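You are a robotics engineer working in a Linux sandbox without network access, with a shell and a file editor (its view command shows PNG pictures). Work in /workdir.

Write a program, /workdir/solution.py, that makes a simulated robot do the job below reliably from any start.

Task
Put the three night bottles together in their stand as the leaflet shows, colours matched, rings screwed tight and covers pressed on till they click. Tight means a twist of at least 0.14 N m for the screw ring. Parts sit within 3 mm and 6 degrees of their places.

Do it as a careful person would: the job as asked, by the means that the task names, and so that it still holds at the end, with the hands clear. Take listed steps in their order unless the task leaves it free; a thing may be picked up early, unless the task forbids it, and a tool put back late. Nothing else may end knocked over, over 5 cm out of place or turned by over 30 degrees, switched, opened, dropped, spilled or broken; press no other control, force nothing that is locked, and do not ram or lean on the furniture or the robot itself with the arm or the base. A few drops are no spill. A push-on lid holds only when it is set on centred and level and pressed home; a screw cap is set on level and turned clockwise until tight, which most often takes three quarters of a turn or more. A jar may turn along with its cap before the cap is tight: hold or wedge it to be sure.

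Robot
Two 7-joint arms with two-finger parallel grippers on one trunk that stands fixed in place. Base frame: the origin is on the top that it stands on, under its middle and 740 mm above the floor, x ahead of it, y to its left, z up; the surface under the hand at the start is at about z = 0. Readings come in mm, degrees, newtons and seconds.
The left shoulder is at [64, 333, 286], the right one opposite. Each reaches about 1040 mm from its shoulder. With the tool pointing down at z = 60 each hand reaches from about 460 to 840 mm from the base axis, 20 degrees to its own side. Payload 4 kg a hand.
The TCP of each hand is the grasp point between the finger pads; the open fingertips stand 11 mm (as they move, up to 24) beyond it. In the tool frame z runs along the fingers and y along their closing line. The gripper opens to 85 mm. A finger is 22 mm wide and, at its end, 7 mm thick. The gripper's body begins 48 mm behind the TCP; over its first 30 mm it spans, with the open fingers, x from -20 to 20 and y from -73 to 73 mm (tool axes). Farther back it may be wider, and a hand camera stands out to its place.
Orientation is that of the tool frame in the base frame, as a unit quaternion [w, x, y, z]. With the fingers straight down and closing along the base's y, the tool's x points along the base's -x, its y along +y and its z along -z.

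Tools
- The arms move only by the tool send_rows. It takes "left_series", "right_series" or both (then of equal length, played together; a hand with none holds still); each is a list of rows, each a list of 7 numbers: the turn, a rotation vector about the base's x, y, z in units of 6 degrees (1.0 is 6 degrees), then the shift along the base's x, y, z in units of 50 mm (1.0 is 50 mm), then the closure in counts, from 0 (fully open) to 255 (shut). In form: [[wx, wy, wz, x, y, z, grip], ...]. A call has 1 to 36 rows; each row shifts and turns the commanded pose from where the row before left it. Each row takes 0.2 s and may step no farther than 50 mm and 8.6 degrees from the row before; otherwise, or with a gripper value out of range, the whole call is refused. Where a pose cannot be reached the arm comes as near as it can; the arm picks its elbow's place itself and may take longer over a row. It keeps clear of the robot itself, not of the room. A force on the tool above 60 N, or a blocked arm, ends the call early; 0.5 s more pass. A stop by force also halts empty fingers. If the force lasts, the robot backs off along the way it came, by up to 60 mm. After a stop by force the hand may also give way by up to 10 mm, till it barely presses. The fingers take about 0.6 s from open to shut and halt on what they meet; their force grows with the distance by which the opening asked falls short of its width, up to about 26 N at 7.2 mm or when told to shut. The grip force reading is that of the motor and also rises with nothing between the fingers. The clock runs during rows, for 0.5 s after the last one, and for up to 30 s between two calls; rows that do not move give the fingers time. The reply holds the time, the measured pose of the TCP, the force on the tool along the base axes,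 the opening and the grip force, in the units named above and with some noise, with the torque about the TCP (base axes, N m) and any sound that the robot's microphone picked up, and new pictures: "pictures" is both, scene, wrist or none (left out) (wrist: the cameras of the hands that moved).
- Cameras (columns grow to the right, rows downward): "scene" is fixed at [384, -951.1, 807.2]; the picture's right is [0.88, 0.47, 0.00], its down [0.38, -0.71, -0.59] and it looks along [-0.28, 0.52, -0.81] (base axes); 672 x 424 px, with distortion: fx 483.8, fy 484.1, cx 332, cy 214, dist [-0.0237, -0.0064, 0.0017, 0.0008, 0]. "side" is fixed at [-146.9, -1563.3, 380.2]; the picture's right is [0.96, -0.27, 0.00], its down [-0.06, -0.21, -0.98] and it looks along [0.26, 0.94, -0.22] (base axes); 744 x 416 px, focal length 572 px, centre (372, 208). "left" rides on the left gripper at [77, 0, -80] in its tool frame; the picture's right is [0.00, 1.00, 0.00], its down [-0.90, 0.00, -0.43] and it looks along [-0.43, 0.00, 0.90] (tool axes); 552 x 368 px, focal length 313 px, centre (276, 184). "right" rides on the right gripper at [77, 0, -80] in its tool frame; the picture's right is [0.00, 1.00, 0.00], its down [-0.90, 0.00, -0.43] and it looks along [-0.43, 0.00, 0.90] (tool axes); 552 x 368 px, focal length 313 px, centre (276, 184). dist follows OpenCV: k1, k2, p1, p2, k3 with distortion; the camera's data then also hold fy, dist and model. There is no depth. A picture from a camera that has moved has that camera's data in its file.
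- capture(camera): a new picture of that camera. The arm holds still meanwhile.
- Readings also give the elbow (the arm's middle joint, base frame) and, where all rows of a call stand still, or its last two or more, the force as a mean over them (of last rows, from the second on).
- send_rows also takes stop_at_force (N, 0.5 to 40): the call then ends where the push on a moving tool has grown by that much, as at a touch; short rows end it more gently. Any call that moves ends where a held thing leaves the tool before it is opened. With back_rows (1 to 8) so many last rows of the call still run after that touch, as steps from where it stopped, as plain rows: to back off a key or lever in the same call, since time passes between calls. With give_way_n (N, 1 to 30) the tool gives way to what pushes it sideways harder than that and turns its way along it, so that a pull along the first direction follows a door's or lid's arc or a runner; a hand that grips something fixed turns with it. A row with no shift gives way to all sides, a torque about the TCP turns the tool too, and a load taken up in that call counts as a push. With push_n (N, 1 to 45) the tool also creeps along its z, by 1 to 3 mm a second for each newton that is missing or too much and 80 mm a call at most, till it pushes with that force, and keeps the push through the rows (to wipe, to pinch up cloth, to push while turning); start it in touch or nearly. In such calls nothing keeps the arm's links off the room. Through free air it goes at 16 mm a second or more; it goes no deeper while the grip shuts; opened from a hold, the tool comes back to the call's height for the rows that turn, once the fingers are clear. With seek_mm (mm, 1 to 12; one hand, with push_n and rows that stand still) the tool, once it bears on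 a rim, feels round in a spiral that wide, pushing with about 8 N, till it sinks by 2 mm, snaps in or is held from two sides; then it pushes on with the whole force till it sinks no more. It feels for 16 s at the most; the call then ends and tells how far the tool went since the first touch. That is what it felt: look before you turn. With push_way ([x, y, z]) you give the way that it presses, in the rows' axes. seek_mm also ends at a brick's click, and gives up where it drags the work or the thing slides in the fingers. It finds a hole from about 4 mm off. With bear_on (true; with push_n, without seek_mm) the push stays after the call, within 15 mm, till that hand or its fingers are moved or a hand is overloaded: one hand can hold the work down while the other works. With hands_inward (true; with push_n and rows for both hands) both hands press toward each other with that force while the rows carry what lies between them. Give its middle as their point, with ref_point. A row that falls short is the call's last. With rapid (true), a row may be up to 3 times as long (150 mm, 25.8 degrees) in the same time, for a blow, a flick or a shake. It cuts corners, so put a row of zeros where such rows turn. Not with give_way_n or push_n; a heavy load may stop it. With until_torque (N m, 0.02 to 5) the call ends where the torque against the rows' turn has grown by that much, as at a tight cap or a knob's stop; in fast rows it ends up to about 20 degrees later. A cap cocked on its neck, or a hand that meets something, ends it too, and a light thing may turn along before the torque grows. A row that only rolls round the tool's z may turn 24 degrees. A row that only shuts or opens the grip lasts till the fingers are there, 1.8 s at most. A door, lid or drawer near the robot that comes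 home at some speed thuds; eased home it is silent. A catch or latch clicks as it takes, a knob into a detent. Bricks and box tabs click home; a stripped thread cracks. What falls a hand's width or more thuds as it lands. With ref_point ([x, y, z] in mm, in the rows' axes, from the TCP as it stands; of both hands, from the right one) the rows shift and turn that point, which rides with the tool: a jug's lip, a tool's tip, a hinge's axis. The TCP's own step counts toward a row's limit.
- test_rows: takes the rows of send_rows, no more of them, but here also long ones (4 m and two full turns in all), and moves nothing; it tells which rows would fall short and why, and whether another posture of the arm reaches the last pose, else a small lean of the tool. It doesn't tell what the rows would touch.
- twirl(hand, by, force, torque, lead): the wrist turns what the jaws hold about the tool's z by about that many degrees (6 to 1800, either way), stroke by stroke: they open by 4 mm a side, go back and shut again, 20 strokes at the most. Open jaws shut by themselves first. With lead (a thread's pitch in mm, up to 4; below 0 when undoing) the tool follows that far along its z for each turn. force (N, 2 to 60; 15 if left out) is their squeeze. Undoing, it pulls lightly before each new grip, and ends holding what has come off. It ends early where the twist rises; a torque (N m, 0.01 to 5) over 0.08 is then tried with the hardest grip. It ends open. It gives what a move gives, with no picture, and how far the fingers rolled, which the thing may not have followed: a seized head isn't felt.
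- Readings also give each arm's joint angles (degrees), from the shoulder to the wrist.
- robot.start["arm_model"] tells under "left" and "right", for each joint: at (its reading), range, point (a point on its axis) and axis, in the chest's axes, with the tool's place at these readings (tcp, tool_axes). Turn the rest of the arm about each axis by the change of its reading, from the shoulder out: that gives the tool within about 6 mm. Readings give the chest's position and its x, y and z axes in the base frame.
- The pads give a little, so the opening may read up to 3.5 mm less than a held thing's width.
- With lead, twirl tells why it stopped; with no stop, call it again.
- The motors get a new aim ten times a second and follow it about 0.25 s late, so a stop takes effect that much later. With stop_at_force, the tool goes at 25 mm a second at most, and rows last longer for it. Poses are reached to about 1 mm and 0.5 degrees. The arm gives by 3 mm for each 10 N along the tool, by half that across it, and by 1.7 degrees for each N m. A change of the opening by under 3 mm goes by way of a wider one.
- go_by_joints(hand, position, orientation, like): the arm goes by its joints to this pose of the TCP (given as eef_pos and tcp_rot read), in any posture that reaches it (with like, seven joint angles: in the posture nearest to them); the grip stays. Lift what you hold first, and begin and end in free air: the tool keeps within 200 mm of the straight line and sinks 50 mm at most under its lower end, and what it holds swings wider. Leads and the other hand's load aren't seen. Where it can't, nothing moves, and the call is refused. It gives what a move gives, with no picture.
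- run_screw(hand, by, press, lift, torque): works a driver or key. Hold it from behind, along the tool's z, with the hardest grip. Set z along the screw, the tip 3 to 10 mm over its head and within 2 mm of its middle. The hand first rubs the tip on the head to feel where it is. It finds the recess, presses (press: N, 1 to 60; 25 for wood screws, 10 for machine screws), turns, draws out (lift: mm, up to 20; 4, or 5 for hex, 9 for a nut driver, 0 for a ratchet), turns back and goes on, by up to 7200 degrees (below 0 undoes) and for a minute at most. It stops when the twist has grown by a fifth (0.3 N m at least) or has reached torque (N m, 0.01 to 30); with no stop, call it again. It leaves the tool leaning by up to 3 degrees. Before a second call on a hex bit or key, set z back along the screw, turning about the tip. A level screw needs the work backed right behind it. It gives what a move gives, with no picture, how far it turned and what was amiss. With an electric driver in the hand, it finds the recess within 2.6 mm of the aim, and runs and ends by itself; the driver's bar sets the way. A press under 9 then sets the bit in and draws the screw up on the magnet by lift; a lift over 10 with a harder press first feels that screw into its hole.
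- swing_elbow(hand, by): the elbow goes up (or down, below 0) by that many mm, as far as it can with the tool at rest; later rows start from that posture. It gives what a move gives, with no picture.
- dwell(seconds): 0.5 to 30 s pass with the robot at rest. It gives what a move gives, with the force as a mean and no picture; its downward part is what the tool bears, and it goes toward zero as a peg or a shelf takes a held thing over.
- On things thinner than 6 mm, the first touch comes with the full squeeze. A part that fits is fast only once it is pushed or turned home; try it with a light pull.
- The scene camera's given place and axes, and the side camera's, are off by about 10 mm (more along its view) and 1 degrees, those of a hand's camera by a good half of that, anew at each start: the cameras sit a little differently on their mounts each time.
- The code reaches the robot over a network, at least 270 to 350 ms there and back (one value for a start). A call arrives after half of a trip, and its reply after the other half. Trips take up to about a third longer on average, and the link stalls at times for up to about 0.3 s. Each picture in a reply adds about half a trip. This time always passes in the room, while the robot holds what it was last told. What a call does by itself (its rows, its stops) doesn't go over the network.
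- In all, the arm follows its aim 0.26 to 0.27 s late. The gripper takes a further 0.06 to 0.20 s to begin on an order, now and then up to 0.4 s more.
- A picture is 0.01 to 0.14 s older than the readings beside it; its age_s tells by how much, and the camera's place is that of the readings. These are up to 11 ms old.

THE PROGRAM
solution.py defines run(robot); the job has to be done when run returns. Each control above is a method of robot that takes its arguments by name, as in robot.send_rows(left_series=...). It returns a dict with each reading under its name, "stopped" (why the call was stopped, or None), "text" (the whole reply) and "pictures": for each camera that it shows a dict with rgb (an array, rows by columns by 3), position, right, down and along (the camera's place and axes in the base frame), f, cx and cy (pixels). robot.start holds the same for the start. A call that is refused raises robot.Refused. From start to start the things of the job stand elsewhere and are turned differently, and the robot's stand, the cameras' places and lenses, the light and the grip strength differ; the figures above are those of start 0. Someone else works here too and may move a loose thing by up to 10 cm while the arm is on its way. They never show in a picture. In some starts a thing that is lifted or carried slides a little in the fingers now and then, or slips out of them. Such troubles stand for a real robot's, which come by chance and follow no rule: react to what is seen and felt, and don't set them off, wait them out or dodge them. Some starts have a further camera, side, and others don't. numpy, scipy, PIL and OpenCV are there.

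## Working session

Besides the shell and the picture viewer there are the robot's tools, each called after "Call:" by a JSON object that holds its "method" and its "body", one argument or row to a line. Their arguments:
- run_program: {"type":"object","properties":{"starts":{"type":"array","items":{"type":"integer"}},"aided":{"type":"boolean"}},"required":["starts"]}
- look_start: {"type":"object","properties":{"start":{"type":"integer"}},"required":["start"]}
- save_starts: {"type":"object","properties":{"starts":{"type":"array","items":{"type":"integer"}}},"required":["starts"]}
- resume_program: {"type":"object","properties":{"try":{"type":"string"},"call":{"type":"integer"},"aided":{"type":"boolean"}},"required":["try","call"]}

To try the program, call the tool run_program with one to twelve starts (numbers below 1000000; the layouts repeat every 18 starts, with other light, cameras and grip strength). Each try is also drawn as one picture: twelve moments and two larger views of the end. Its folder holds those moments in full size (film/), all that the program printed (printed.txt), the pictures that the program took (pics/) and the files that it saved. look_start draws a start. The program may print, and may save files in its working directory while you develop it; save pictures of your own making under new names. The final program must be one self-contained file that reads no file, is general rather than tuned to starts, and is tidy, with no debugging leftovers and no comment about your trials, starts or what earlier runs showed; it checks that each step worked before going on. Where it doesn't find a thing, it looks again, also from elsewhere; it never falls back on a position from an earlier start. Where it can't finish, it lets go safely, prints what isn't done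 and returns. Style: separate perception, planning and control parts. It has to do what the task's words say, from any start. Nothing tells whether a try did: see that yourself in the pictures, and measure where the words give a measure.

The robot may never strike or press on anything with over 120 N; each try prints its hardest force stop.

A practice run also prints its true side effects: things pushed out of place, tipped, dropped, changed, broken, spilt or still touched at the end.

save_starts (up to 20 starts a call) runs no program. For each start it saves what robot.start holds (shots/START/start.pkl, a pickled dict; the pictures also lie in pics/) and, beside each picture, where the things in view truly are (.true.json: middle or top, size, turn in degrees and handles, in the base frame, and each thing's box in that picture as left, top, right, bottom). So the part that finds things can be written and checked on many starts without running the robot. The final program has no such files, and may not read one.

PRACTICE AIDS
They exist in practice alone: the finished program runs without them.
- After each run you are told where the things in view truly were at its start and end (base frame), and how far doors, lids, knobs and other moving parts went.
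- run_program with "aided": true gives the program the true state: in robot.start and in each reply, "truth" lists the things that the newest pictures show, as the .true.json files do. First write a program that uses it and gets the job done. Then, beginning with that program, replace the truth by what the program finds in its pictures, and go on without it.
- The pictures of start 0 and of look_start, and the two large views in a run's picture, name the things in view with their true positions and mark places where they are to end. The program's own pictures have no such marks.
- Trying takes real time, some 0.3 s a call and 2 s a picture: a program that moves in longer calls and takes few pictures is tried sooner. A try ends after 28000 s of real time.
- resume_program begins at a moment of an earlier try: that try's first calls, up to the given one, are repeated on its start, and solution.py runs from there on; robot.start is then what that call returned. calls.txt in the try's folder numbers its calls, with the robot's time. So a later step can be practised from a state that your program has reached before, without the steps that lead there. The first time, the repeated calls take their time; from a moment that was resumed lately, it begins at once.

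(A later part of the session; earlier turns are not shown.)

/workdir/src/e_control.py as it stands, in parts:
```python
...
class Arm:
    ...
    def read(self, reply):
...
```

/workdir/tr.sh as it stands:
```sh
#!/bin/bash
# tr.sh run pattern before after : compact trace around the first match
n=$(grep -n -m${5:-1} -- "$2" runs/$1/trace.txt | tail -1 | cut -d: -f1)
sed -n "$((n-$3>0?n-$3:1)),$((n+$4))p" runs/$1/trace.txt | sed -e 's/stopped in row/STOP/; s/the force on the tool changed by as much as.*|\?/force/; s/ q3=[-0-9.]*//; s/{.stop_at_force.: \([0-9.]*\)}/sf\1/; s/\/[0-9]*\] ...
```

Call:
{"method": "run_program", "body": {
  "starts": [7,1,11,3,4,6,9,10],
  "aided": true
}}

```text
start 7: the program ran to its end; ended at 885 s after 382 calls; force stops 0; side effects: none; picture: runs/021_start7/film.png
truly, at the start (base frame, mm): bottle stand middle [161.0, 156.0, 16.0], turned -87.0 degrees; night bottle middle [174.0, 504.0, 57.0], turned -94.0 degrees; vent tube middle [270.0, 574.0, 55.0], turned -94.0 degrees; silicone teat middle [107.0, -47.0, 23.0], turned -90.0 degrees; night bottle middle [169.0, 428.0, 57.0], turned -94.0 degrees; vent tube middle [265.0, 498.0, 55.0], turned -94.0 degrees; silicone teat middle [107.0, -123.0, 23.0], turned -90.0 degrees; night bottle middle [179.0, 580.0, 57.0], turned -94.0 degrees; vent tube middle [260.0, 422.0, 55.0], turned -94.0 degrees; silicone teat middle [106.0, -199.0, 23.0], turned -90.0 degrees; screw ring middle [181.0, -199.0, 14.0], turned 90.0 degrees; teat cover middle [257.0, -124.0, 28.0], turned 90.0 degrees; screw ring middle [182.0, -47.0, 14.0], turned 90.0 degrees; teat cover middle [256.0, -200.0, 28.0], turned 90.0 degrees; screw ring middle [182.0, -123.0, 14.0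], turned 90.0 degrees; teat cover middle [257.0, -48.0, 28.0], turned 90.0 degrees
truly, at the end (base frame, mm): bottle stand middle [161.0, 155.0, 16.0], turned -87.0 degrees; night bottle middle [156.0, 243.0, 61.0], turned 162.0 degrees; vent tube middle [166.0, 67.0, 82.0], turned 139.0 degrees; silicone teat middle [155.0, 243.0, 135.0], turned -69.0 degrees; night bottle middle [162.0, 155.0, 61.0], turned 155.0 degrees; vent tube middle [161.0, 155.0, 82.0], turned 152.0 degrees; silicone teat middle [161.0, 155.0, 135.0], turned -111.0 degrees; night bottle middle [166.0, 67.0, 61.0], turned 120.0 degrees; vent tube middle [155.0, 243.0, 82.0], turned -169.0 degrees; silicone teat middle [166.0, 67.0, 135.0], turned 179.0 degrees; screw ring middle [156.0, 243.0, 112.0], turned -14.0 degrees; teat cover middle [156.0, 243.0, 137.0], turned 123.0 degrees; screw ring middle [162.0, 155.0, 112.0], turned -39.0 degrees; teat cover middle [162.0, 155.0, 137.0], turned 102.0 degrees; screw ring middle [166.0, 67.0, 112.0], turned -55.0 degrees; teat cover middle [166.0, 67.0, 137.0], turned 84.0 degrees
plan 7 []
sim 885 calls 383 real 1593 MB 277

start 1: the program ran to its end; ended at 1493 s after 610 calls; force stops 0; side effects: none; picture: runs/021_start1/film.png
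truly, at the start (base frame, mm): bottle stand middle [182.0, -341.0, 16.0], turned -89.0 degrees; night bottle middle [156.0, -42.0, 57.0], turned -93.0 degrees; vent tube middle [252.0, 28.0, 55.0], turned -93.0 degrees; silicone teat middle [110.0, -557.0, 23.0], turned -88.0 degrees; night bottle middle [151.0, -118.0, 57.0], turned -93.0 degrees; vent tube middle [247.0, -48.0, 55.0], turned -93.0 degrees; silicone teat middle [112.0, -633.0, 23.0], turned -88.0 degrees; night bottle middle [160.0, 33.0, 57.0], turned -93.0 degrees; vent tube middle [243.0, -124.0, 55.0], turned -93.0 degrees; silicone teat middle [114.0, -709.0, 23.0], turned -88.0 degrees; screw ring middle [189.0, -706.0, 14.0], turned 92.0 degrees; teat cover middle [262.0, -628.0, 28.0], turned 92.0 degrees; screw ring middle [185.0, -555.0, 14.0], turned 92.0 degrees; teat cover middle [264.0, -704.0, 28.0], turned 92.0 degrees; screw ring middle [187.0, -631.0, 14.0], turned 92.0 degrees; teat cover middle [260.0, -552.0, 28.0], turned 92.0 degrees
truly, at the end (base frame, mm): bottle stand middle [182.0, -341.0, 16.0], turned -89.0 degrees; night bottle middle [180.0, -253.0, 61.0], turned -139.0 degrees; vent tube middle [184.0, -429.0, 82.0], turned 169.0 degrees; silicone teat middle [180.0, -252.0, 135.0], turned 16.0 degrees; night bottle middle [183.0, -341.0, 61.0], turned -174.0 degrees; vent tube middle [182.0, -340.0, 82.0], turned -164.0 degrees; silicone teat middle [182.0, -341.0, 135.0], turned -28.0 degrees; night bottle middle [185.0, -429.0, 61.0], turned 77.0 degrees; vent tube middle [180.0, -253.0, 82.0], turned -116.0 degrees; silicone teat middle [184.0, -429.0, 135.0], turned -43.0 degrees; screw ring middle [180.0, -253.0, 112.0], turned 58.0 degrees; teat cover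 middle [180.0, -253.0, 137.0], turned -179.0 degrees; screw ring middle [183.0, -341.0, 112.0], turned 17.0 degrees; teat cover middle [183.0, -341.0, 137.0], turned 146.0 degrees; screw ring middle [185.0, -429.0, 112.0], turned -18.0 degrees; teat cover middle [185.0, -429.0, 137.0], turned 103.0 degrees
plan 1 [('askew', 'ring', 0, 2.5), ('carry', 'bottle', 2, 0.5)]
Setback with the bottle for the purple well: the held thing left the tool.
Setback with the bottle for the purple well: it has to be taken up afresh.
Setback with the bottle for the purple well: it has to be taken up afresh.
Setback with the bottle for the purple well: it has to be taken up afresh.
Setback with the bottle for the purple well: the stand doesn't show where it was.
Setback with the bottle for the purple well: the stand doesn't show where it was.
sim 1493 calls 611 real 2384 MB 312

start 11: the program ran to its end; ended at 739 s after 301 calls; force stops 1, the hardest at 90 N; side effects: night teat is still touched; picture: runs/021_start11/film.png
truly, at the start (base frame, mm): bottle stand middle [195.0, -343.0, 16.0], turned -78.0 degrees; night bottle middle [175.0, 4.0, 57.0], turned -89.0 degrees; vent tube middle [266.0, 82.0, 55.0], turned -89.0 degrees; silicone teat middle [77.0, -562.0, 23.0], turned -87.0 degrees; night bottle middle [177.0, -72.0, 57.0], turned -89.0 degrees; vent tube middle [267.0, 6.0, 55.0], turned -89.0 degrees; silicone teat middle [81.0, -638.0, 23.0], turned -87.0 degrees; night bottle middle [174.0, 80.0, 57.0], turned -89.0 degrees; vent tube middle [269.0, -70.0, 55.0], turned -89.0 degrees; silicone teat middle [84.0, -714.0, 23.0], turned -87.0 degrees; screw ring middle [159.0, -710.0, 14.0], turned 93.0 degrees; teat cover middle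 [231.0, -631.0, 28.0], turned 93.0 degrees; screw ring middle [152.0, -558.0, 14.0], turned 93.0 degrees; teat cover middle [234.0, -707.0, 28.0], turned 93.0 degrees; screw ring middle [156.0, -634.0, 14.0], turned 93.0 degrees; teat cover middle [227.0, -555.0, 28.0], turned 93.0 degrees
truly, at the end (base frame, mm): bottle stand middle [195.0, -342.0, 16.0], turned -78.0 degrees; night bottle middle [169.0, -256.0, 64.0], turned -137.0 degrees; vent tube middle [323.0, -332.0, 247.0], turned -156.0 degrees; silicone teat middle [156.0, -257.0, 137.0], turned 21.0 degrees; night bottle middle [194.0, -342.0, 61.0], turned -167.0 degrees; vent tube middle [195.0, -342.0, 82.0], turned -158.0 degrees; silicone teat middle [195.0, -342.0, 135.0], turned -11.0 degrees; night bottle middle [330.0, -332.0, 227.0], turned -161.0 degrees; vent tube middle [165.0, -256.0, 84.0], turned -121.0 degrees; silicone teat middle [304.0, -331.0, 302.0], turned -1.0 degrees; screw ring middle [161.0, -257.0, 115.0], turned 139.0 degrees; teat cover middle [231.0, -631.0, 28.0], turned 93.0 degrees; screw ring middle [194.0, -342.0, 112.0], turned 15.0 degrees; teat cover middle [234.0, -707.0, 28.0], turned 93.0 degrees; screw ring middle [312.0, -332.0, 280.0], turned -150.0 degrees; teat cover middle [227.0, -555.0, 28.0], turned 93.0 degrees
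 purple well: there is no free way for the arm.
Setback with the ring for the purple well: there is no free way for the arm.
Setback with the ring for the purple well: there is no free way for the arm.
Setback with the ring for the purple well: there is no free way for the arm.
Setback with the ring for the purple well: there is no free way for the arm.
Setback with the ring for the purple well: there is no free way for the arm.
Setback with the ring for the purple well: there is no free way for the arm.
Setback with the cover for the yellow well: there is no free way for the arm.
Setback with the cover for the yellow well: there is no free way for the arm.
Setback with the cover for the yellow well: there is no free way for the arm.
Setback with the cover for the yellow well: there is no free way for the arm.
Setback with the cover for the yellow well: there is no free way for the arm.
Setback with the cover for the yellow well: there is no free way for the arm.
Setback with the cover for the yellow well: there is no free way for the arm.
Setback with the cover for the yellow well: there is no free way for the arm.
Setback with the cover for the yellow well: there is no free way for the arm.
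Setback with the cover for the yellow well: there is no free way for the arm.
Setback with the cover for the red well: there is no free way for the arm.
Setback with the cover for the red well: there is no free way for the arm.
Setback with the cover for the red well: there is no free way for the arm.
Setback with the cover for the red well: there is no free way for the arm.
Setback with the cover for the red well: there is no free way for the arm.
Setback with the cover for the red well: there is no free way for the arm.
Setback with the cover for the red well: there is no free way for the arm.
Setback with the cover for the red well: there is no free way for the arm.
Setback with the cover for the red well: there is no free way for the arm.
Setback with the cover for the red well: there is no free way for the arm.
While withdrawing: stopped in row 11 (right hand): the force on the tool passed its limit at 90 N (the readings are from after the stop).
Not done: the purple bottle, as its ring could not be fitted: there is no free way for the arm.
Not done: the yellow bottle, as its cover could not be fitted: there is no free way for the arm.
Not done: the red bottle, as its cover could not be fitted: there is no free way for the arm.
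sim 738 calls 302 real 1414 MB 277

start 3: the program ran to its end; ended at 1807 s after 663 calls; force stops 0; side effects: none; picture: runs/021_start3/film.png
truly, at the start (base frame, mm): bottle stand middle [171.0, -335.0, 16.0], turned -89.0 degrees; night bottle middle [155.0, -19.0, 57.0], turned -76.0 degrees; vent tube middle [225.0, 77.0, 55.0], turned -76.0 degrees; silicone teat middle [70.0, -568.0, 23.0], turned -87.0 degrees; night bottle middle [173.0, -93.0, 57.0], turned -76.0 degrees; vent tube middle [244.0, 3.0, 55.0], turned -76.0 degrees; silicone teat middle [74.0, -644.0, 23.0], turned -87.0 degrees; night bottle middle [136.0, 55.0, 57.0], turned -76.0 degrees; vent tube middle [263.0, -70.0, 55.0], turned -76.0 degrees; silicone teat middle [79.0, -720.0, 23.0], turned -87.0 degrees; screw ring middle [153.0, -715.0, 14.0], turned 93.0 degrees; teat cover middle [224.0, -635.0, 28.0], turned 93.0 degrees; screw ring middle [145.0, -563.0, 14.0], turned 93.0 degrees; teat cover middle [228.0, -711.0, 28.0], turned 93.0 degrees; screw ring middle [149.0, -639.0, 14.0], turned 93.0 degrees; teat cover middle [220.0, -559.0, 28.0], turned 93.0 degrees
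truly, at the end (base frame, mm): bottle stand middle [171.0, -335.0, 16.0], turned -89.0 degrees; night bottle middle [169.0, -246.0, 61.0], turned -120.0 degrees; vent tube middle [225.0, 77.0, 55.0], turned -76.0 degrees; silicone teat middle [169.0, -247.0, 135.0], turned 29.0 degrees; night bottle middle [172.0, -335.0, 61.0], turned -142.0 degrees; vent tube middle [313.0, -156.0, 12.0], turned -80.0 degrees; silicone teat middle [74.0, -644.0, 23.0], turned -87.0 degrees; night bottle middle [172.0, -422.0, 61.0], turned 164.0 degrees; vent tube middle [169.0, -246.0, 82.0], turned -101.0 degrees; silicone teat middle [79.0, -720.0, 23.0], turned -87.0 degrees; screw ring middle [169.0, -246.0, 112.0], turned 151.0 degrees; teat cover middle [169.0, -246.0, 137.0], turned -171.0 degrees; screw ring middle [145.0, -563.0, 14.0], turned 93.0 degrees; teat cover middle [228.0, -711.0, 28.0], turned 93.0 degrees; screw ring middle [149.0, -639.0, 14.0], turned 93.0 degrees; teat cover middle [220.0, -559.0, 28.0], turned 93.0 degrees
plan 3 [('carry', 'vent', 1, 0.5), ('hover', 'teat', 2, 1)]
Setback with the vent for the red well: the held thing left the tool.
Setback with the vent for the red well: it is no longer where it was.
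Setback with the vent for the red well: it is no longer where it was.
Setback with the vent for the red well: it is no longer where it was.
Setback with the vent for the red well: it is no longer where it was.
Setback with the vent for the red well: it is no longer where it was.
Setback with the vent for the red well: it is no longer where it was.
Setback with the vent for the red well: it is no longer where it was.
Setback with the vent for the red well: it is no longer where it was.
Setback with the vent for the red well: it is no longer where it was.
Setback with the vent for the purple well: it is no longer where it was.
Setback with the vent for the purple well: it is no longer where it was.
Setback with the vent for the purple well: it is no longer where it was.
Setback with the vent for the purple well: it is no longer where it was.
Setback with the vent for the purple well: it is no longer where it was.
Setback with the vent for the purple well: it is no longer where it was.
Setback with the vent for the purple well: it is no longer where it was.
Setback with the vent for the purple well: it is no longer where it was.
Setback with the vent for the purple well: it is no longer where it was.
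Setback with the vent for the purple well: it is no longer where it was.
Not done: the red bottle, as its vent could not be fitted: it is no longer where it was.
Not done: the purple bottle, as its vent could not be fitted: it is no longer where it was.
sim 1807 calls 664 real 2758 MB 372

start 4: the program ran to its end; ended at 2657 s after 940 calls; force stops 0; side effects: none; picture: runs/021_start4/film.png
truly, at the start (base frame, mm): bottle stand middle [189.0, -344.0, 16.0], turned -82.0 degrees; night bottle middle [167.0, -46.0, 57.0], turned -76.0 degrees; vent tube middle [239.0, 50.0, 55.0], turned -76.0 degrees; silicone teat middle [103.0, -550.0, 23.0], turned -91.0 degrees; night bottle middle [185.0, -120.0, 57.0], turned -76.0 degrees; vent tube middle [257.0, -24.0, 55.0], turned -76.0 degrees; silicone teat middle [101.0, -626.0, 23.0], turned -91.0 degrees; night bottle middle [149.0, 28.0, 57.0], turned -76.0 degrees; vent tube middle [274.0, -98.0, 55.0], turned -76.0 degrees; silicone teat middle [100.0, -702.0, 23.0], turned -91.0 degrees; screw ring middle [175.0, -704.0, 14.0], turned 89.0 degrees; teat cover middle [251.0, -629.0, 28.0], turned 89.0 degrees; screw ring middle [177.0, -552.0, 14.0], turned 89.0 degrees; teat cover middle [250.0, -705.0, 28.0], turned 89.0 degrees; screw ring middle [176.0, -628.0, 14.0], turned 89.0 degrees; teat cover middle [252.0, -553.0, 28.0], turned 89.0 degrees
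truly, at the end (base frame, mm): bottle stand middle [189.0, -344.0, 16.0], turned -82.0 degrees; night bottle middle [178.0, -256.0, 61.0], turned -100.0 degrees; vent tube middle [202.0, -431.0, 82.0], turned -179.0 degrees; silicone teat middle [368.0, -818.0, 11.0], turned 17.0 degrees; night bottle middle [190.0, -344.0, 61.0], turned -150.0 degrees; vent tube middle [191.0, -344.0, 82.0], turned -150.0 degrees; silicone teat middle [179.0, -257.0, 135.0], turned 11.0 degrees; night bottle middle [201.0, -431.0, 61.0], turned 169.0 degrees; vent tube middle [178.0, -257.0, 82.0], turned -103.0 degrees; silicone teat middle [191.0, -344.0, 135.0], turned -21.0 degrees; screw ring middle [178.0, -256.0, 112.0], turned 54.0 degrees; teat cover middle [178.0, -256.0, 137.0], turned 180.0 degrees; screw ring middle [190.0, -344.0, 112.0], turned 15.0 degrees; teat cover middle [190.0, -344.0, 137.0], turned 150.0 degrees; screw ring middle [176.0, -628.0, 14.0], turned 89.0 degrees; teat cover middle [250.0, -552.0, 28.0], turned 86.0 degrees
plan 4 [('carry', 'teat', 0, 0.5), ('carry', 'cover', 1, 0.5)]
Setback with the bottle for the yellow well: it is no longer where it was.
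Setback with the teat for the yellow well: it is no longer where it was.
Setback with the teat for the yellow well: the held thing left the tool.
Setback with the teat for the yellow well: it is no longer where it was.
Setback with the teat for the red well: it is no longer where it was.
Setback with the teat for the red well: it has to be taken up afresh.
Setback with the teat for the purple well: the fingers can't get at it.
Setback with the teat for the purple well: it has to be taken up afresh.
Setback with the teat for the purple well: the fingers can't get at it.
Setback with the teat for the purple well: it has to be taken up afresh.
Setback with the teat for the purple well: it has to be taken up afresh.
Setback with the teat for the purple well: right hand out of reach, approached as far as the arm can: row 15 (row 15: the arm would meet the robot's body.
Setback with the teat for the purple well: it has to be taken up afresh.
Setback with the teat for the purple well: it has to be taken up afresh.
Setback with the teat for the purple well: it has to be taken up afresh.
Setback with the teat for the purple well: it has to be taken up afresh.
Setback with the cover for the red well: the held thing left the tool.
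Not done: the purple bottle, as its teat could not be fitted: it has to be taken up afresh.
sim 2657 calls 941 real 4023 MB 441

start 6: the program ran to its end; ended at 4171 s after 1371 calls; force stops 0; side effects: night ring is still touched; pressed on window with the arm or base; picture: runs/021_start6/film.png
truly, at the start (base frame, mm): bottle stand middle [186.0, -318.0, 16.0], turned -90.0 degrees; night bottle middle [159.0, -34.0, 57.0], turned -93.0 degrees; vent tube middle [255.0, 38.0, 55.0], turned -93.0 degrees; silicone teat middle [74.0, -591.0, 23.0], turned -82.0 degrees; night bottle middle [155.0, -110.0, 57.0], turned -93.0 degrees; vent tube middle [251.0, -38.0, 55.0], turned -93.0 degrees; silicone teat middle [85.0, -666.0, 23.0], turned -82.0 degrees; night bottle middle [163.0, 42.0, 57.0], turned -93.0 degrees; vent tube middle [247.0, -114.0, 55.0], turned -93.0 degrees; silicone teat middle [96.0, -741.0, 23.0], turned -82.0 degrees; screw ring middle [170.0, -730.0, 14.0], turned 98.0 degrees; teat cover middle [233.0, -644.0, 28.0], turned 98.0 degrees; screw ring middle [148.0, -580.0, 14.0], turned 98.0 degrees; teat cover middle [244.0, -720.0, 28.0], turned 98.0 degrees; screw ring middle [159.0, -655.0, 14.0], turned 98.0 degrees; teat cover middle [222.0, -569.0, 28.0], turned 98.0 degrees
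truly, at the end (base frame, mm): bottle stand middle [186.0, -318.0, 16.0], turned -90.0 degrees; night bottle middle [186.0, -230.0, 61.0], turned -141.0 degrees; vent tube middle [185.0, -406.0, 82.0], turned 178.0 degrees; silicone teat middle [186.0, -229.0, 135.0], turned 19.0 degrees; night bottle middle [186.0, -319.0, 61.0], turned -155.0 degrees; vent tube middle [186.0, -318.0, 82.0], turned -141.0 degrees; silicone teat middle [265.0, -247.0, 19.0], turned 17.0 degrees; night bottle middle [185.0, -406.0, 61.0], turned 165.0 degrees; silicone teat middle [186.0, -318.0, 135.0], turned 7.0 degrees; screw ring middle [186.0, -230.0, 112.0], turned 146.0 degrees; teat cover middle [233.0, -644.0, 28.0], turned 98.0 degrees; screw ring middle [190.0, 169.0, 197.0], turned 102.0 degrees; teat cover middle [244.0, -720.0, 28.0], turned 98.0 degrees; screw ring middle [159.0, -655.0, 14.0], turned 98.0 degrees; teat cover middle [222.0, -569.0, 28.0], turned 98.0 degrees; vent tray middle [191.0, -38.0, 43.0], turned -91.0 degrees
an't get at it.
Setback with the teat for the purple well: it is nowhere to be seen.
Setback with the teat for the purple well: the fingers can't get at it.
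Setback with the teat for the purple well: the fingers can't get at it.
Setback with the teat for the purple well: it is nowhere to be seen.
Setback with the ring for the red well: the held thing left the tool.
Setback with the ring for the red well: it is no longer where it was.
Setback with the ring for the red well: it has to be taken up afresh.
Setback with the ring for the red well: it has to be taken up afresh.
Setback with the cover for the yellow well: stopped in row 6 (right hand): the arm was blocked (upper arm on something outside).
Setback with the cover for the yellow well: stopped in row 4 (right hand): the arm was blocked (upper arm on something outside).
Setback with the cover for the yellow well: stopped in row 2 (right hand): the arm was blocked (upper arm on something outside).
Setback with the cover for the yellow well: stopped in row 2 (right hand): the arm was blocked (upper arm on something outside).
Setback with the cover for the yellow well: stopped in row 2 (right hand): the arm was blocked.
Setback with the cover for the yellow well: stopped in row 5 (right hand): the arm was blocked (upper arm on something outside).
Setback with the cover for the yellow well: stopped in row 4 (right hand): the arm was blocked (upper arm on something outside).
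Setback with the cover for the yellow well: stopped in row 4 (right hand): the arm was blocked (upper arm on something outside).
Setback with the cover for the yellow well: stopped in row 4 (right hand): the arm was blocked (upper arm on something outside).
Setback with the cover for the yellow well: stopped in row 5 (right hand): the arm was blocked (upper arm on something outside).
Not done: stopped in row 4 (right hand): the arm was blocked (upper arm on something outside).
While withdrawing: stopped in row 5 (right hand): the arm was blocked (upper arm on something outside).
While withdrawing: stopped in row 4 (right hand): the arm was blocked (upper arm on something outside).
Not done: the purple bottle, as its teat could not be fitted: it is nowhere to be seen.
Not done: the red bottle, as its ring could not be fitted: it has to be taken up afresh.
Not done: the yellow bottle, as its cover could not be fitted: stopped in row 5 (right hand): the arm was blocked (upper arm on something outside).
sim 4171 calls 1372 real 5778 MB 521

start 9: the program ran to its end; ended at 950 s after 402 calls; force stops 0; side effects: none; picture: runs/021_start9/film.png
truly, at the start (base frame, mm): bottle stand middle [177.0, -338.0, 16.0], turned -86.0 degrees; night bottle middle [154.0, -30.0, 57.0], turned -89.0 degrees; vent tube middle [244.0, 48.0, 55.0], turned -89.0 degrees; silicone teat middle [126.0, -557.0, 23.0], turned -88.0 degrees; night bottle middle [156.0, -106.0, 57.0], turned -89.0 degrees; vent tube middle [246.0, -28.0, 55.0], turned -89.0 degrees; silicone teat middle [128.0, -633.0, 23.0], turned -88.0 degrees; night bottle middle [152.0, 46.0, 57.0], turned -89.0 degrees; vent tube middle [248.0, -104.0, 55.0], turned -89.0 degrees;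 silicone teat middle [131.0, -709.0, 23.0], turned -88.0 degrees; screw ring middle [206.0, -707.0, 14.0], turned 92.0 degrees; teat cover middle [278.0, -629.0, 28.0], turned 92.0 degrees; screw ring middle [201.0, -555.0, 14.0], turned 92.0 degrees; teat cover middle [281.0, -705.0, 28.0], turned 92.0 degrees; screw ring middle [203.0, -631.0, 14.0], turned 92.0 degrees; teat cover middle [276.0, -553.0, 28.0], turned 92.0 degrees
truly, at the end (base frame, mm): bottle stand middle [177.0, -338.0, 16.0], turned -86.0 degrees; night bottle middle [170.0, -250.0, 61.0], turned -141.0 degrees; vent tube middle [183.0, -425.0, 82.0], turned 163.0 degrees; silicone teat middle [171.0, -251.0, 135.0], turned 10.0 degrees; night bottle middle [177.0, -337.0, 61.0], turned -169.0 degrees; vent tube middle [177.0, -337.0, 82.0], turned -157.0 degrees; silicone teat middle [178.0, -337.0, 135.0], turned -25.0 degrees; night bottle middle [183.0, -425.0, 61.0], turned 150.0 degrees; vent tube middle [171.0, -250.0, 82.0], turned -109.0 degrees; silicone teat middle [183.0, -425.0, 135.0], turned -52.0 degrees; screw ring middle [170.0, -250.0, 112.0], turned 64.0 degrees; teat cover middle [170.0, -250.0, 137.0], turned -179.0 degrees; screw ring middle [177.0, -337.0, 112.0], turned 12.0 degrees; teat cover middle [177.0, -337.0, 137.0], turned 146.0 degrees; screw ring middle [183.0, -425.0, 112.0], turned -18.0 degrees; teat cover middle [183.0, -425.0, 137.0], turned 103.0 degrees
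plan 9 [('carry', 'bottle', 0, 0.3), ('hover', 'vent', 1, 3)]
Setback with the bottle for the yellow well: the held thing left the tool.
Setback with the vent for the red well: the held thing left the tool.
sim 950 calls 403 real 1668 MB 294

start 10: the program ran to its end; ended at 1070 s after 453 calls; force stops 0; side effects: none; picture: runs/021_start10/film.png
truly, at the start (base frame, mm): bottle stand middle [187.0, -335.0, 16.0], turned -82.0 degrees; night bottle middle [166.0, -2.0, 57.0], turned -94.0 degrees; vent tube middle [264.0, 66.0, 55.0], turned -94.0 degrees; silicone teat middle [73.0, -573.0, 23.0], turned -86.0 degrees; night bottle middle [160.0, -78.0, 57.0], turned -94.0 degrees; vent tube middle [258.0, -9.0, 55.0], turned -94.0 degrees; silicone teat middle [78.0, -649.0, 23.0], turned -86.0 degrees; night bottle middle [172.0, 73.0, 57.0], turned -94.0 degrees; vent tube middle [252.0, -85.0, 55.0], turned -94.0 degrees; silicone teat middle [83.0, -725.0, 23.0], turned -86.0 degrees; screw ring middle [158.0, -720.0, 14.0], turned 94.0 degrees; teat cover middle [228.0, -639.0, 28.0], turned 94.0 degrees; screw ring middle [148.0, -568.0, 14.0], turned 94.0 degrees; teat cover middle [233.0, -715.0, 28.0], turned 94.0 degrees; screw ring middle [153.0, -644.0, 14.0], turned 94.0 degrees; teat cover middle [223.0, -563.0, 28.0], turned 94.0 degrees
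truly, at the end (base frame, mm): bottle stand middle [188.0, -334.0, 16.0], turned -82.0 degrees; night bottle middle [177.0, -247.0, 61.0], turned -142.0 degrees; vent tube middle [199.0, -421.0, 82.0], turned 160.0 degrees; silicone teat middle [176.0, -247.0, 135.0], turned 20.0 degrees; night bottle middle [189.0, -334.0, 61.0], turned -166.0 degrees; vent tube middle [189.0, -334.0, 82.0], turned -161.0 degrees; silicone teat middle [189.0, -334.0, 135.0], turned -9.0 degrees; night bottle middle [200.0, -421.0, 61.0], turned 149.0 degrees; vent tube middle [176.0, -247.0, 82.0], turned -125.0 degrees; silicone teat middle [199.0, -421.0, 135.0], turned -43.0 degrees; screw ring middle [177.0, -247.0, 112.0], turned 141.0 degrees; teat cover middle [177.0, -247.0, 137.0], turned -170.0 degrees; screw ring middle [189.0, -334.0, 112.0], turned 22.0 degrees; teat cover middle [189.0, -334.0, 137.0], turned 160.0 degrees; screw ring middle [200.0, -421.0, 112.0], turned -18.0 degrees; teat cover middle [200.0, -421.0, 137.0], turned 112.0 degrees
plan 10 [('askew', 'cover', 1, 4), ('carry', 'ring', 2, 0.2)]
Setback with the ring for the purple well: the held thing left the tool.
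Setback with the cover for the red well: it has to be taken up afresh.
sim 1070 calls 454 real 1800 MB 315
```

```bash
cd /workdir && grep -n "INJECT\|TROUBLE\|review" runs/021_start11/trace.txt | cut -c1-170 | head -8; ./tr.sh 021_start11 "INJECT" 3 75 1 "pic \(survey\|look\)\|survey send\|follow"
```

```text
463:   # INJECT drop ('hover', 'ring', 2, 2) purple ring [ 214.4 -429.9  155. ]
466:   # TROUBLE place the held thing left the tool
468:   # TROUBLE empty_hand there is no free way for the arm
470:   # TROUBLE empty_hand there is no free way for the arm
472:   # TROUBLE empty_hand there is no free way for the arm
474:   # TROUBLE empty_hand there is no free way for the arm
476:   # TROUBLE empty_hand there is no free way for the arm
478:   # TROUBLE empty_hand there is no free way for the arm
   # measure_held [ 5.5 -1.1 12.8] err=[ 0.   0.3 -0.4] tilt=0.1/0
   # measure_goal [ 212.6 -427.3  106.6]
293 [699s] place send  p=[214.4, -429.9, 155.0] F=[0.6, -0.9, 0.8] w=49.2  
   # INJECT drop ('hover', 'ring', 2, 2) purple ring [ 214.4 -429.9  155. ]
294 [700s] place send  p=[214.3, -429.9, 155.0] F=[0.3, 0.4, 0.1] w=63.5  
295 [703s] place send  p=[215.3, -429.9, 157.1] F=[0.7, 0.5, 5.4] w=19.7  
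   # TROUBLE place the held thing left the tool
   # ===== ring purple
   # TROUBLE empty_hand there is no free way for the arm
   # ===== ring purple
   # TROUBLE empty_hand there is no free way for the arm
   # ===== ring purple
   # TROUBLE empty_hand there is no free way for the arm
   # ===== ring purple
   # TROUBLE empty_hand there is no free way for the arm
   # ===== ring purple
   # TROUBLE empty_hand there is no free way for the arm
   # ===== ring purple
   # TROUBLE empty_hand there is no free way for the arm
   # ===== ring purple
   # TROUBLE empty_hand there is no free way for the arm
   # ===== ring purple
   # TROUBLE empty_hand there is no free way for the arm
   # ===== ring purple
   # TROUBLE empty_hand there is no free way for the arm
   # ===== cover yellow
   # TROUBLE empty_hand there is no free way for the arm
   # ===== cover yellow
   # TROUBLE empty_hand there is no free way for the arm
   # ===== cover yellow
   # TROUBLE empty_hand there is no free way for the arm
   # ===== cover yellow
   # TROUBLE empty_hand there is no free way for the arm
   # ===== cover yellow
   # TROUBLE empty_hand there is no free way for the arm
   # ===== cover yellow
   # TROUBLE empty_hand there is no free way for the arm
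   # ===== cover yellow
   # TROUBLE empty_hand there is no free way for the arm
   # ===== cover yellow
   # TROUBLE empty_hand there is no free way for the arm
   # ===== cover yellow
   # TROUBLE empty_hand there is no free way for the arm
   # ===== cover yellow
   # TROUBLE empty_hand there is no free way for the arm
   # ===== cover red
   # TROUBLE empty_hand there is no free way for the arm
   # ===== cover red
   # TROUBLE empty_hand there is no free way for the arm
   # ===== cover red
   # TROUBLE empty_hand there is no free way for the arm
   # ===== cover red
   # TROUBLE empty_hand there is no free way for the arm
   # ===== cover red
   # TROUBLE empty_hand there is no free way for the arm
   # ===== cover red
   # TROUBLE empty_hand there is no free way for the arm
   # ===== cover red
   # TROUBLE empty_hand there is no free way for the arm
   # ===== cover red
   # TROUBLE empty_hand there is no free way for the arm
   # ===== cover red
   # TROUBLE empty_hand there is no free way for the arm
   # ===== cover red
   # TROUBLE empty_hand there is no free way for the arm
296 [725s] inspect send  p=[274.9, -347.8, 276.5] F=[-0.6, 0.1, -0.6] w=11.6  
297 pic inspect
298 [730s] inspect send  p=[201.3, -261.1, 276.3] F=[0.1, -1.1, 0.3] w=11.6  
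299 pic inspect
300 [734s] empty_hand send  p=[120.8, -165.2, 153.9] F=[0.8, 1.1, -0.8] w=11.6 STOP 11 (right hand): the force on the tool passed its limit at 9 stops so far: 1, the hard
   # TROUBLE empty_hand STOP 11 (right hand): the force on the tool passed its limit at 90 N (the readings are from after the stop)
301 [738s] withdraw send  p=[300.4, -331.1, 329.1] F=[-1.2, -0.2, -1.1] w=11.6  stops so far: 1, the hardest at 90 N
```

```bash
cd /workdir && ./tr.sh 021_start3 "INJECT" 0 75 1 "pic \|survey send\|follow\|hunt send" | head -34; grep -n "INJECT\|TROUBLE\|review\|# hunt\|plan_grasp" runs/021_start1/trace.txt | cut -c1-170 | sed -n 3,34p
```

```text
   # INJECT drop ('carry', 'vent', 1, 0.5) vent [ 285.7 -129.7  260.5]
107 [256s] hover send  p=[285.6, -129.4, 260.7] F=[-0.5, -0.4, -0.3] w=35.5  heard: thud
108 [257s] hover send  p=[285.6, -129.4, 260.7] F=[0.6, 0.3, 0.8] w=0.0  
   # TROUBLE hover the held thing left the tool
   # ===== vent red
109 [258s] empty_hand send  p=[285.6, -129.4, 260.7] F=[-0.3, 0.1, 0.6] w=39.9  
119 [278s] survey go_b  p=[300.0, -633.6, 329.9] F=[-0.3, -0.2, -0.4] w=39.9  
123 [300s] review send  p=[193.4, -377.4, 238.8] F=[0.5, 0.4, -0.6] w=39.9  
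125 [304s] review send  p=[219.4, -334.7, 238.8] F=[-0.9, -0.1, -0.5] w=39.9  
127 [308s] review send  p=[196.4, -292.5, 238.2] F=[0.0, 0.4, 0.0] w=39.9  
   # review (1, ['vent [ 166.4 -346.6   29.1] 20 err=[ 12.1 -97.2 -12.2] tilt=20.3/0'])
   # hunt ['vent [ 181.1 -343.2   69.8] 20']
   # survey missing [] leaflet [array([ 310.8, -725. ,    0. ]), array([ 397. , -282.6,    0. ])] spots 59 shift [-0.8 -4.7  1. ]
   # plan_grasp direct=False low=77.8 az=-16 lean=34 slant=15
129 [317s] look_closely send  p=[233.1, -338.5, 260.6] F=[0.2, 0.1, -0.7] w=32.0  
131 [319s] look_closely send  p=[232.6, -338.7, 170.5] F=[-0.4, -0.2, -0.4] w=32.0  
   # examine False vent err=[ 12.1 -97.2 -12.2] tilt=20.3/0
   # TROUBLE look_closely it is no longer where it was
   # ===== vent red
133 [321s] empty_hand send  p=[232.6, -338.7, 171.1] F=[0.3, -0.4, 0.7] w=40.0  
146 [362s] review send  p=[192.5, -376.5, 238.2] F=[-0.7, -0.5, 0.3] w=40.0  
148 [365s] review send  p=[218.5, -335.2, 237.9] F=[0.0, 0.5, 0.5] w=40.0  
150 [369s] review send  p=[196.2, -292.8, 237.8] F=[-0.1, -0.2, 0.1] w=40.0  
   # review (1, ['vent [ 167.1 -350.    30.2] 21 err=[ 12.8 -98.3 -11.4] tilt=21.3/0'])
   # hunt ['vent [ 181.8 -344.3   70.6] 21']
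   # survey missing [] leaflet [array([ 310.8, -725. ,    0. ]), array([ 397. , -282.6,    0. ])] spots 62 shift [-0.8 -4.7  1. ]
   # plan_grasp direct=False low=77.8 az=141 lean=31 slant=15
152 [379s] look_closely send  p=[230.9, -338.3, 262.3] F=[-0.3, 0.3, 0.1] w=32.1  
154 [381s] look_closely send  p=[230.4, -338.4, 171.2] F=[0.1, 0.1, 0.1] w=32.1  
   # examine False vent err=[ 12.8 -98.3 -11.4] tilt=21.3/0
   # TROUBLE look_closely it is no longer where it was
   # ===== vent red
156 [383s] empty_hand send  p=[230.4, -338.5, 171.2] F=[0.7, 0.7, -0.1] w=40.1  
63:   # plan_grasp direct=True low=84.5 az=66 lean=25 slant=25
93:   # plan_grasp direct=True low=84.5 az=72 lean=25 slant=25
105:   # INJECT drop ('carry', 'bottle', 2, 0.5) purple bottle [ 295.7 -140.9  241.1]
108:   # TROUBLE hover the held thing left the tool
125:90 [230s/430] review send  p=[155.0, -466.7, 240.7] F=[0.9, -0.3, -0.1] w=39.9 q3=15.5  
126:91 pic review
127:92 [235s/438] review send  p=[223.4, -457.7, 239.9] F=[-0.3, -0.1, -0.6] w=39.9 q3=-9.5  
128:93 pic review
129:94 [239s/444] review send  p=[214.5, -390.3, 239.5] F=[0.8, 0.1, -0.1] w=39.9 q3=-29.8  
130:95 pic review
134:   # review (0, [])
142:   # hunt ['purple bottle [ 360.  -145.4   26.3] 90']
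144:   # plan_grasp direct=False low=70 az=-3 lean=0 slant=90
175:129 [341s/625] review send  p=[154.9, -463.8, 240.2] F=[0.1, -0.2, 0.6] w=76.8 q3=29.6  
176:130 pic review
177:131 [345s/632] review send  p=[221.1, -457.5, 238.3] F=[0.2, 0.0, -0.7] w=76.8 q3=10.0  
178:132 pic review
179:133 [350s/637] review send  p=[215.0, -389.5, 239.8] F=[-0.2, -0.9, -0.1] w=76.8 q3=-13.1  
180:134 pic review
184:   # review (0, [])
194:   # hunt ['purple bottle [364.1 140.3  26.3] 90']
196:   # plan_grasp direct=False low=84.5 az=60 lean=13 slant=78
224:167 [448s/814] review send  p=[153.2, -465.5, 238.3] F=[-0.2, 0.4, 0.5] w=62.2 q3=40.5  
225:168 pic review
226:169 [452s/821] review send  p=[221.2, -457.2, 238.9] F=[-0.2, -0.3, 0.2] w=62.2 q3=21.0  
227:170 pic review
228:171 [456s/827] review send  p=[212.7, -389.4, 238.9] F=[-0.3, 0.0, -0.2] w=62.2 q3=-3.5  
229:172 pic review
233:   # review (0, [])
241:   # hunt ['purple bottle [ 321.7 -246.9   26.1] 90']
243:   # plan_grasp direct=False low=84.5 az=32 lean=13 slant=78
271:203 [555s/983] review send  p=[154.6, -466.3, 239.2] F=[-0.6, -0.2, 0.2] w=62.4 q3=50.0  
```

```bash
cd /workdir && grep -n "INJECT\|TROUBLE\|review\|# hunt\|plan_grasp\|examine\|# survey" runs/021_start4/trace.txt | cut -c1-150 | sed -e 's/   # //' | sed -n '/INJECT/,$p' | grep -v "review (., \[\])" | head -70
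```

```text
280:INJECT drop ('carry', 'teat', 0, 0.5) teat [ 209.6 -495.6  181.9]
283:TROUBLE hover the held thing left the tool
298:196 [487s/890] review send  p=[204.2, -297.6, 237.5] F=[0.7, 0.2, 0.3] w=40.0 q3=-8.2  
299:197 pic review
300:198 [492s/898] review send  p=[218.8, -230.4, 238.1] F=[0.2, -0.6, 0.4] w=40.0 q3=-33.5  
301:199 pic review
302:200 [497s/904] review send  p=[152.5, -215.2, 237.7] F=[0.8, 0.1, 0.6] w=40.0 q3=-53.6  
303:201 pic review
311:202 [509s/921] review send  p=[184.3, -385.3, 238.1] F=[0.0, 0.5, 0.4] w=40.0 q3=9.6  
312:203 [510s/922] review send  p=[183.8, -390.9, 238.0] F=[-0.3, 0.3, -0.3] w=40.0 q3=11.2  
313:204 pic review
314:205 [515s/928] review send  p=[237.9, -348.2, 237.8] F=[0.6, -0.7, 0.0] w=40.0 q3=-12.5  
315:206 pic review
316:207 [520s/935] review send  p=[195.2, -295.3, 237.6] F=[-0.5, 0.8, 0.3] w=40.0 q3=-38.4  
317:208 pic review
321:review (2, ['teat [ 187.2 -343.7  107. ] 23 err=[-32.4 233.  109.4] tilt=23.4/113'])
322:hunt ['teat [ 194.6 -342.   124.4] 23']
323:survey missing [] leaflet [array([ 314., -708.,    0.]), array([ 420. , -283.7,    0. ])] spots 72 shift [-5.1 -0.1 14.2]
324:plan_grasp direct=True low=3.2 az=-9 lean=38 slant=15
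329:examine False teat err=[-32.4 233.  109.4] tilt=23.4/113
330:TROUBLE look_closely it is no longer where it was
346:227 [573s/1009] review send  p=[201.4, -299.0, 239.5] F=[-0.1, 0.8, 0.0] w=41.0 q3=26.0  
347:228 pic review
348:229 [578s/1016] review send  p=[218.3, -231.6, 240.2] F=[0.5, 0.1, -0.3] w=41.0 q3=2.1  
349:230 pic review
350:231 [583s/1022] review send  p=[151.4, -216.0, 239.4] F=[-0.2, 0.2, 0.2] w=41.0 q3=-17.9  
351:232 pic review
355:review (2, ['teat [ 173.2 -253.6  105.1] 24 err=[-50.3 314.7 107.5] tilt=23.6/113'])
356:hunt ['teat [ 176.7 -260.3  122.5] 24']
357:survey missing [] leaflet [array([ 314., -708.,    0.]), array([ 420. , -283.7,    0. ])] spots 68 shift [-5.1 -0.1 14.2]
358:plan_grasp None
359:plan_grasp direct=True low=3.2 az=-84 lean=25 slant=25
365:examine True teat err=[ 1.3 -1.3  0.8] tilt=0.0/0
388:plan_grasp direct=True low=3.2 az=-34 lean=47 slant=25
393:examine False teat err=[ -0.3  -4.3 -12.5] tilt=23.6/0
394:TROUBLE look_closely it is no longer where it was
410:267 [672s/1148] review send  p=[184.9, -391.5, 239.4] F=[-0.1, -0.4, -0.1] w=41.5 q3=16.8  
411:268 pic review
412:269 [676s/1153] review send  p=[237.6, -350.2, 239.6] F=[0.0, 0.2, 0.0] w=41.5 q3=-6.4  
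413:270 pic review
414:271 [682s/1159] review send  p=[195.2, -296.4, 239.9] F=[-0.5, -0.2, -0.3] w=41.5 q3=-28.9  
415:272 pic review
423:273 [694s/1176] review send  p=[174.5, -471.1, 240.0] F=[0.4, -0.5, -0.1] w=41.5 q3=29.7  
424:274 pic review
425:275 [698s/1180] review send  p=[242.1, -460.7, 239.7] F=[0.0, 0.0, -0.1] w=41.5 q3=4.9  
426:276 pic review
427:277 [703s/1185] review send  p=[229.3, -392.7, 240.3] F=[0.6, -0.4, -0.1] w=41.5 q3=-16.8  
428:278 pic review
451:hunt ['teat [ 228.  -575.    14.7] 113']
452:survey missing [] leaflet [array([ 314., -708.,    0.]), array([ 420. , -283.7,    0. ])] spots 71 shift [-5.1 -0.1 14.2]
453:plan_grasp direct=False low=28 az=-84 lean=9 slant=114
459:examine True teat err=[ 0.3 -1.   0.8] tilt=113.5/113
483:318 [834s/1397] review send  p=[184.7, -392.4, 240.1] F=[0.0, -0.5, -0.1] w=60.8 q3=16.6  
484:319 pic review
485:320 [839s/1403] review send  p=[237.7, -350.4, 240.2] F=[0.0, 0.2, 0.2] w=60.8 q3=-6.5  
486:321 pic review
487:322 [844s/1409] review send  p=[195.7, -296.2, 240.4] F=[-0.1, 0.4, -0.4] w=60.8 q3=-29.2  
488:323 pic review
496:324 [857s/1427] review send  p=[174.7, -471.8, 241.4] F=[-0.8, -0.2, 1.1] w=60.8 q3=29.5  
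497:325 pic review
498:326 [861s/1432] review send  p=[240.8, -459.7, 239.6] F=[-0.3, 0.2, 0.1] w=60.8 q3=5.4  
499:327 pic review
500:328 [865s/1436] review send  p=[230.3, -392.5, 239.6] F=[0.3, 0.1, 0.5] w=60.8 q3=-16.5  
501:329 pic review
516:hunt ['teat [ 242.  -459.6   19.8] 147']
517:survey missing [] leaflet [array([ 314., -708.,    0.]), array([ 420. , -283.7,    0. ])] spots 63 shift [-5.1 -0.1 14.2]
518:plan_grasp None
519:plan_grasp direct=True low=3.2 az=-84 lean=25 slant=25
526:examine True teat err=[ 0.8 -1.3  0.5] tilt=0.0/0
549:plan_grasp None
```

```bash
cd /workdir && cat > nt.sh <<'E'
#!/bin/bash
# nt.sh run from-pattern count [skip] : the notes of a trace, compactly
awk '/^[0-9]/{n=$1} /^   #/{sub(/^   # /,"");print n,$0}' runs/$1/trace.txt | sed -n "/$2/,\$p" | grep -E "INJECT|TROUBLE|review|hunt|plan_grasp|examine|survey missing \[\(|empty_hand|resting" | grep -v "review (., \[\])" | sed -e 's/ leaflet.*//; s/  */ /g; s/\[ /[/g; s/plan_grasp direct=/G /' | cut -c1-125 | tail -n +${4:-1} | head -$3
E
chmod +x nt.sh; ./nt.sh 021_start4 "hunt \['teat \[ 242" 60
```

```text
335 hunt ['teat [242. -459.6 19.8] 147']
335 plan_grasp None
335 G True low=3.2 az=-84 lean=25 slant=25
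340 examine True teat err=[0.8 -1.3 0.5] tilt=0.0/0
352 plan_grasp None
377 hunt ['teat [295.5 -817.9 10.7] 113']
377 G False low=28 az=-53 lean=24 slant=90
381 examine True teat err=[0.5 -0.1 0.6] tilt=112.8/113
421 hunt ['teat [245.3 -462.4 13.1] 136']
421 plan_grasp None
453 hunt ['teat [369.3 -819.1 11.3] 109']
453 G False low=28 az=-57 lean=20 slant=90
457 examine True teat err=[-0.1 0.1 0.8] tilt=112.6/113
491 hunt ['teat [293.5 -818.2 10.6] 113']
491 G False low=28 az=-60 lean=24 slant=90
495 examine True teat err=[0.4 -0.4 0.7] tilt=112.8/113
528 TROUBLE hunt right hand out of reach, approached as far as the arm can: row 15 (row 15: the arm would meet the robot's bo
555 hunt []
588 hunt ['teat [368.2 -819.9 10.8] 113']
588 G False low=28 az=-60 lean=24 slant=90
592 examine True teat err=[0.3 -0.2 0.6] tilt=112.8/113
626 hunt ['teat [295. -818.5 10.7] 113']
626 G False low=28 az=-59 lean=24 slant=90
630 examine True teat err=[0.2 -0.3 0.8] tilt=112.5/113
669 hunt []
702 hunt ['teat [369.1 -817.9 10.5] 113']
702 G False low=28 az=-61 lean=11 slant=102
706 examine True teat err=[0. 0.2 -0.2] tilt=113.3/113
738 hunt ['teat [296.4 -817.8 11. ] 113']
738 G False low=28 az=-54 lean=24 slant=90
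742 examine True teat err=[0.2 -0.6 0.7] tilt=112.7/113
776 hunt ['teat [368.5 -818.5 10.9] 113']
776 G True low=1.5 az=-36 lean=25 slant=25
780 examine True yellow ring err=[0.3 0.1 0. ] tilt=0.0/0
814 G True low=1.5 az=-30 lean=25 slant=25
818 examine True red ring err=[1.3 -0.5 0.6] tilt=0.0/0
852 G True low=9 az=-60 lean=25 slant=25
856 examine True yellow cover err=[0.5 -0.2 -0.4] tilt=0.0/0
868 G True low=9 az=-66 lean=25 slant=25
872 examine True red cover err=[0.4 -0.8 -0.6] tilt=0.0/0
877 INJECT drop ('carry', 'cover', 1, 0.5) red cover [296.4 -586.2 220.6]
879 TROUBLE hover the held thing left the tool
918 hunt ['teat [368.6 -818.7 11.5] 109', 'red cover [287.5 -586.8 32.8] 11']
918 G True low=9 az=-47 lean=11 slant=15
922 examine True red cover err=[1.3 -1.8 0.7] tilt=8.8/11
```

```bash
cd /workdir && ./nt.sh 021_start6 "INJECT.*teat" 70 | uniq -f1
```

```text
183 INJECT ('askew', 'teat', 1, 4)
192 TROUBLE confirm it doesn't show in its place
220 review (2, ['teat [182.8 -405.2 108.7] 20 err=[-1.7 -105.9 -11.5] tilt=20.3/27'])
226 hunt ['teat [188.3 -408.9 126.5] 20']
258 review (2, ['teat [182.7 -405.7 107.2] 22 err=[-0.3 -103.6 -13.2] tilt=21.7/27'])
266 hunt ['teat [189.7 -406.6 124.8] 22']
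266 survey missing [('vent', 'teal')]
318 hunt []
375 survey missing [('vent', 'teal'), ('teat', 'white')]
421 hunt []
455 review (2, ['teat [183.1 -405. 108.7] 20 err=[-1.7 -106. -11.4] tilt=20.1/27'])
463 hunt ['teat [188.3 -409. 126.6] 20']
463 survey missing [('vent', 'teal')]
524 TROUBLE hunt right hand out of reach, approached as far as the arm can: row 6 (row 6: the arm would meet the robot's body
544 review (1, ['vent [186.3 -319.3 38.5] 0 err=[0.3 -0.3 -0.1] tilt=0.0/0'])
551 review (2, ['vent [186.3 -319.3 38.5] 0 err=[0.3 -0.3 -0.1] tilt=0.0/0'])
570 hunt []
599 review (1, ['vent [186.3 -319.4 38.5] 0 err=[0.3 -0.4 -0.1] tilt=0.0/0'])
606 review (2, ['vent [186.3 -319.4 38.5] 0 err=[0.3 -0.4 -0.1] tilt=0.0/0'])
624 hunt []
624 survey missing [('teat', 'white')]
624 G True low=3.2 az=-84 lean=25 slant=25
628 examine True teat err=[0. -0.8 0.7] tilt=0.0/0
665 review (2, ['teat [183. -404.7 108.7] 21 err=[3.4 -90. -8.5] tilt=21.3/0'])
665 hunt ['teat [188.4 -409. 126.5] 21']
665 G True low=3.2 az=-38 lean=46 slant=25
670 examine False teat err=[3.4 -90. -8.5] tilt=21.3/0
670 TROUBLE look_closely it is no longer where it was
700 hunt ['teat [223.2 -437.7 9.9] 155']
700 plan_grasp None
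735 hunt []
778 survey missing [('teat', 'white')]
800 review (2, ['teat [182.7 -405.8 107.4] 20 err=[4.3 -87.7 -9.8] tilt=20.4/0'])
800 hunt ['teat [189.3 -406.7 125.2] 20']
800 plan_grasp None
841 hunt []
866 review (2, ['teat [182.3 -405.7 107.1] 24 err=[4.8 -88. -10.5] tilt=23.7/0'])
866 hunt ['teat [189.8 -407. 124.5] 24']
866 plan_grasp None
908 hunt []
948 survey missing [('teat', 'white')]
989 hunt []
1017 review (2, ['teat [182.4 -405.7 107.1] 22 err=[4.5 -87.8 -10.3] tilt=22.5/0'])
1017 hunt ['teat [189.5 -406.8 124.7] 22']
1017 plan_grasp None
1042 review (2, ['teat [182.5 -405.9 107.3] 21 err=[4.3 -88.1 -10. ] tilt=21.1/0'])
1042 hunt ['teat [189.3 -407.1 125. ] 21']
1042 plan_grasp None
1079 hunt []
1112 survey missing [('teat', 'white')]
1156 hunt []
1205 survey missing [('teat', 'white')]
1205 G True low=1.5 az=-114 lean=25 slant=25
1210 examine True yellow ring err=[0.6 -0.6 0.3] tilt=0.0/0
1244 G True low=1.5 az=-114 lean=25 slant=25
1248 examine True red ring err=[0.4 -0.3 0.8] tilt=0.0/0
1253 INJECT drop ('carry', 'ring', 1, 0.5) red ring [198.9 -521.1 199.6]
1255 TROUBLE hover the held thing left the tool
1276 hunt []
1276 G True low=1.5 az=-60 lean=25 slant=25
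1280 examine False red ring err=[0.6 -0.5 9.1] tilt=0.0/180
1280 TROUBLE look_closely it is no longer where it was
1301 hunt []
1301 G True low=1.5 az=-90 lean=25 slant=25
1305 examine True red ring err=[0.8 -1.3 1.2] tilt=179.0/180
```

```bash
cd /workdir && cat > t_slide.py <<'E'
import glob,re,sys
import numpy as np
for f in sorted(sum([glob.glob(f'runs/{p}/trace.txt') for p in sys.argv[1:]],[])):
    L=open(f).read().split('\n');cur='';out=[]
    for i,l in enumerate(L):
        if '=====' in l:cur=l[11:].split()[0]
        if l.startswith('   # measure_held'):
            m=re.search(r'd=\[(.*)\] turn=([\d.]+)',L[i-1]);d=np.array(m.group(1).split(),float);t=float(m.group(2))
            if np.linalg.norm(d)>3 or t>4:out.append(f"{cur}:{np.hypot(*d[:2]):.0f},{d[2]:.0f}/{t:.0f}")
        if 'left the tool' in l and l[0]!=' ':out.append('DROP '+cur)
        if 'no longer' in l:out.append('moved '+cur)
    print(f[5:-10],*list(dict.fromkeys(out))[:12])
E
python3 t_slide.py '020_*' '021_*'
```

```text
020_start0
020_start1
020_start11 cover:1,-14/4
020_start13 teat:2,0/5 moved ring
020_start2 bottle:1,-13/1
020_start5 moved cover
020_start7
020_start8
021_start1
021_start10
021_start11
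021_start3 moved vent
021_start4 moved bottle moved teat
021_start6 moved teat moved ring
021_start7 vent:2,-4/1
021_start9
```

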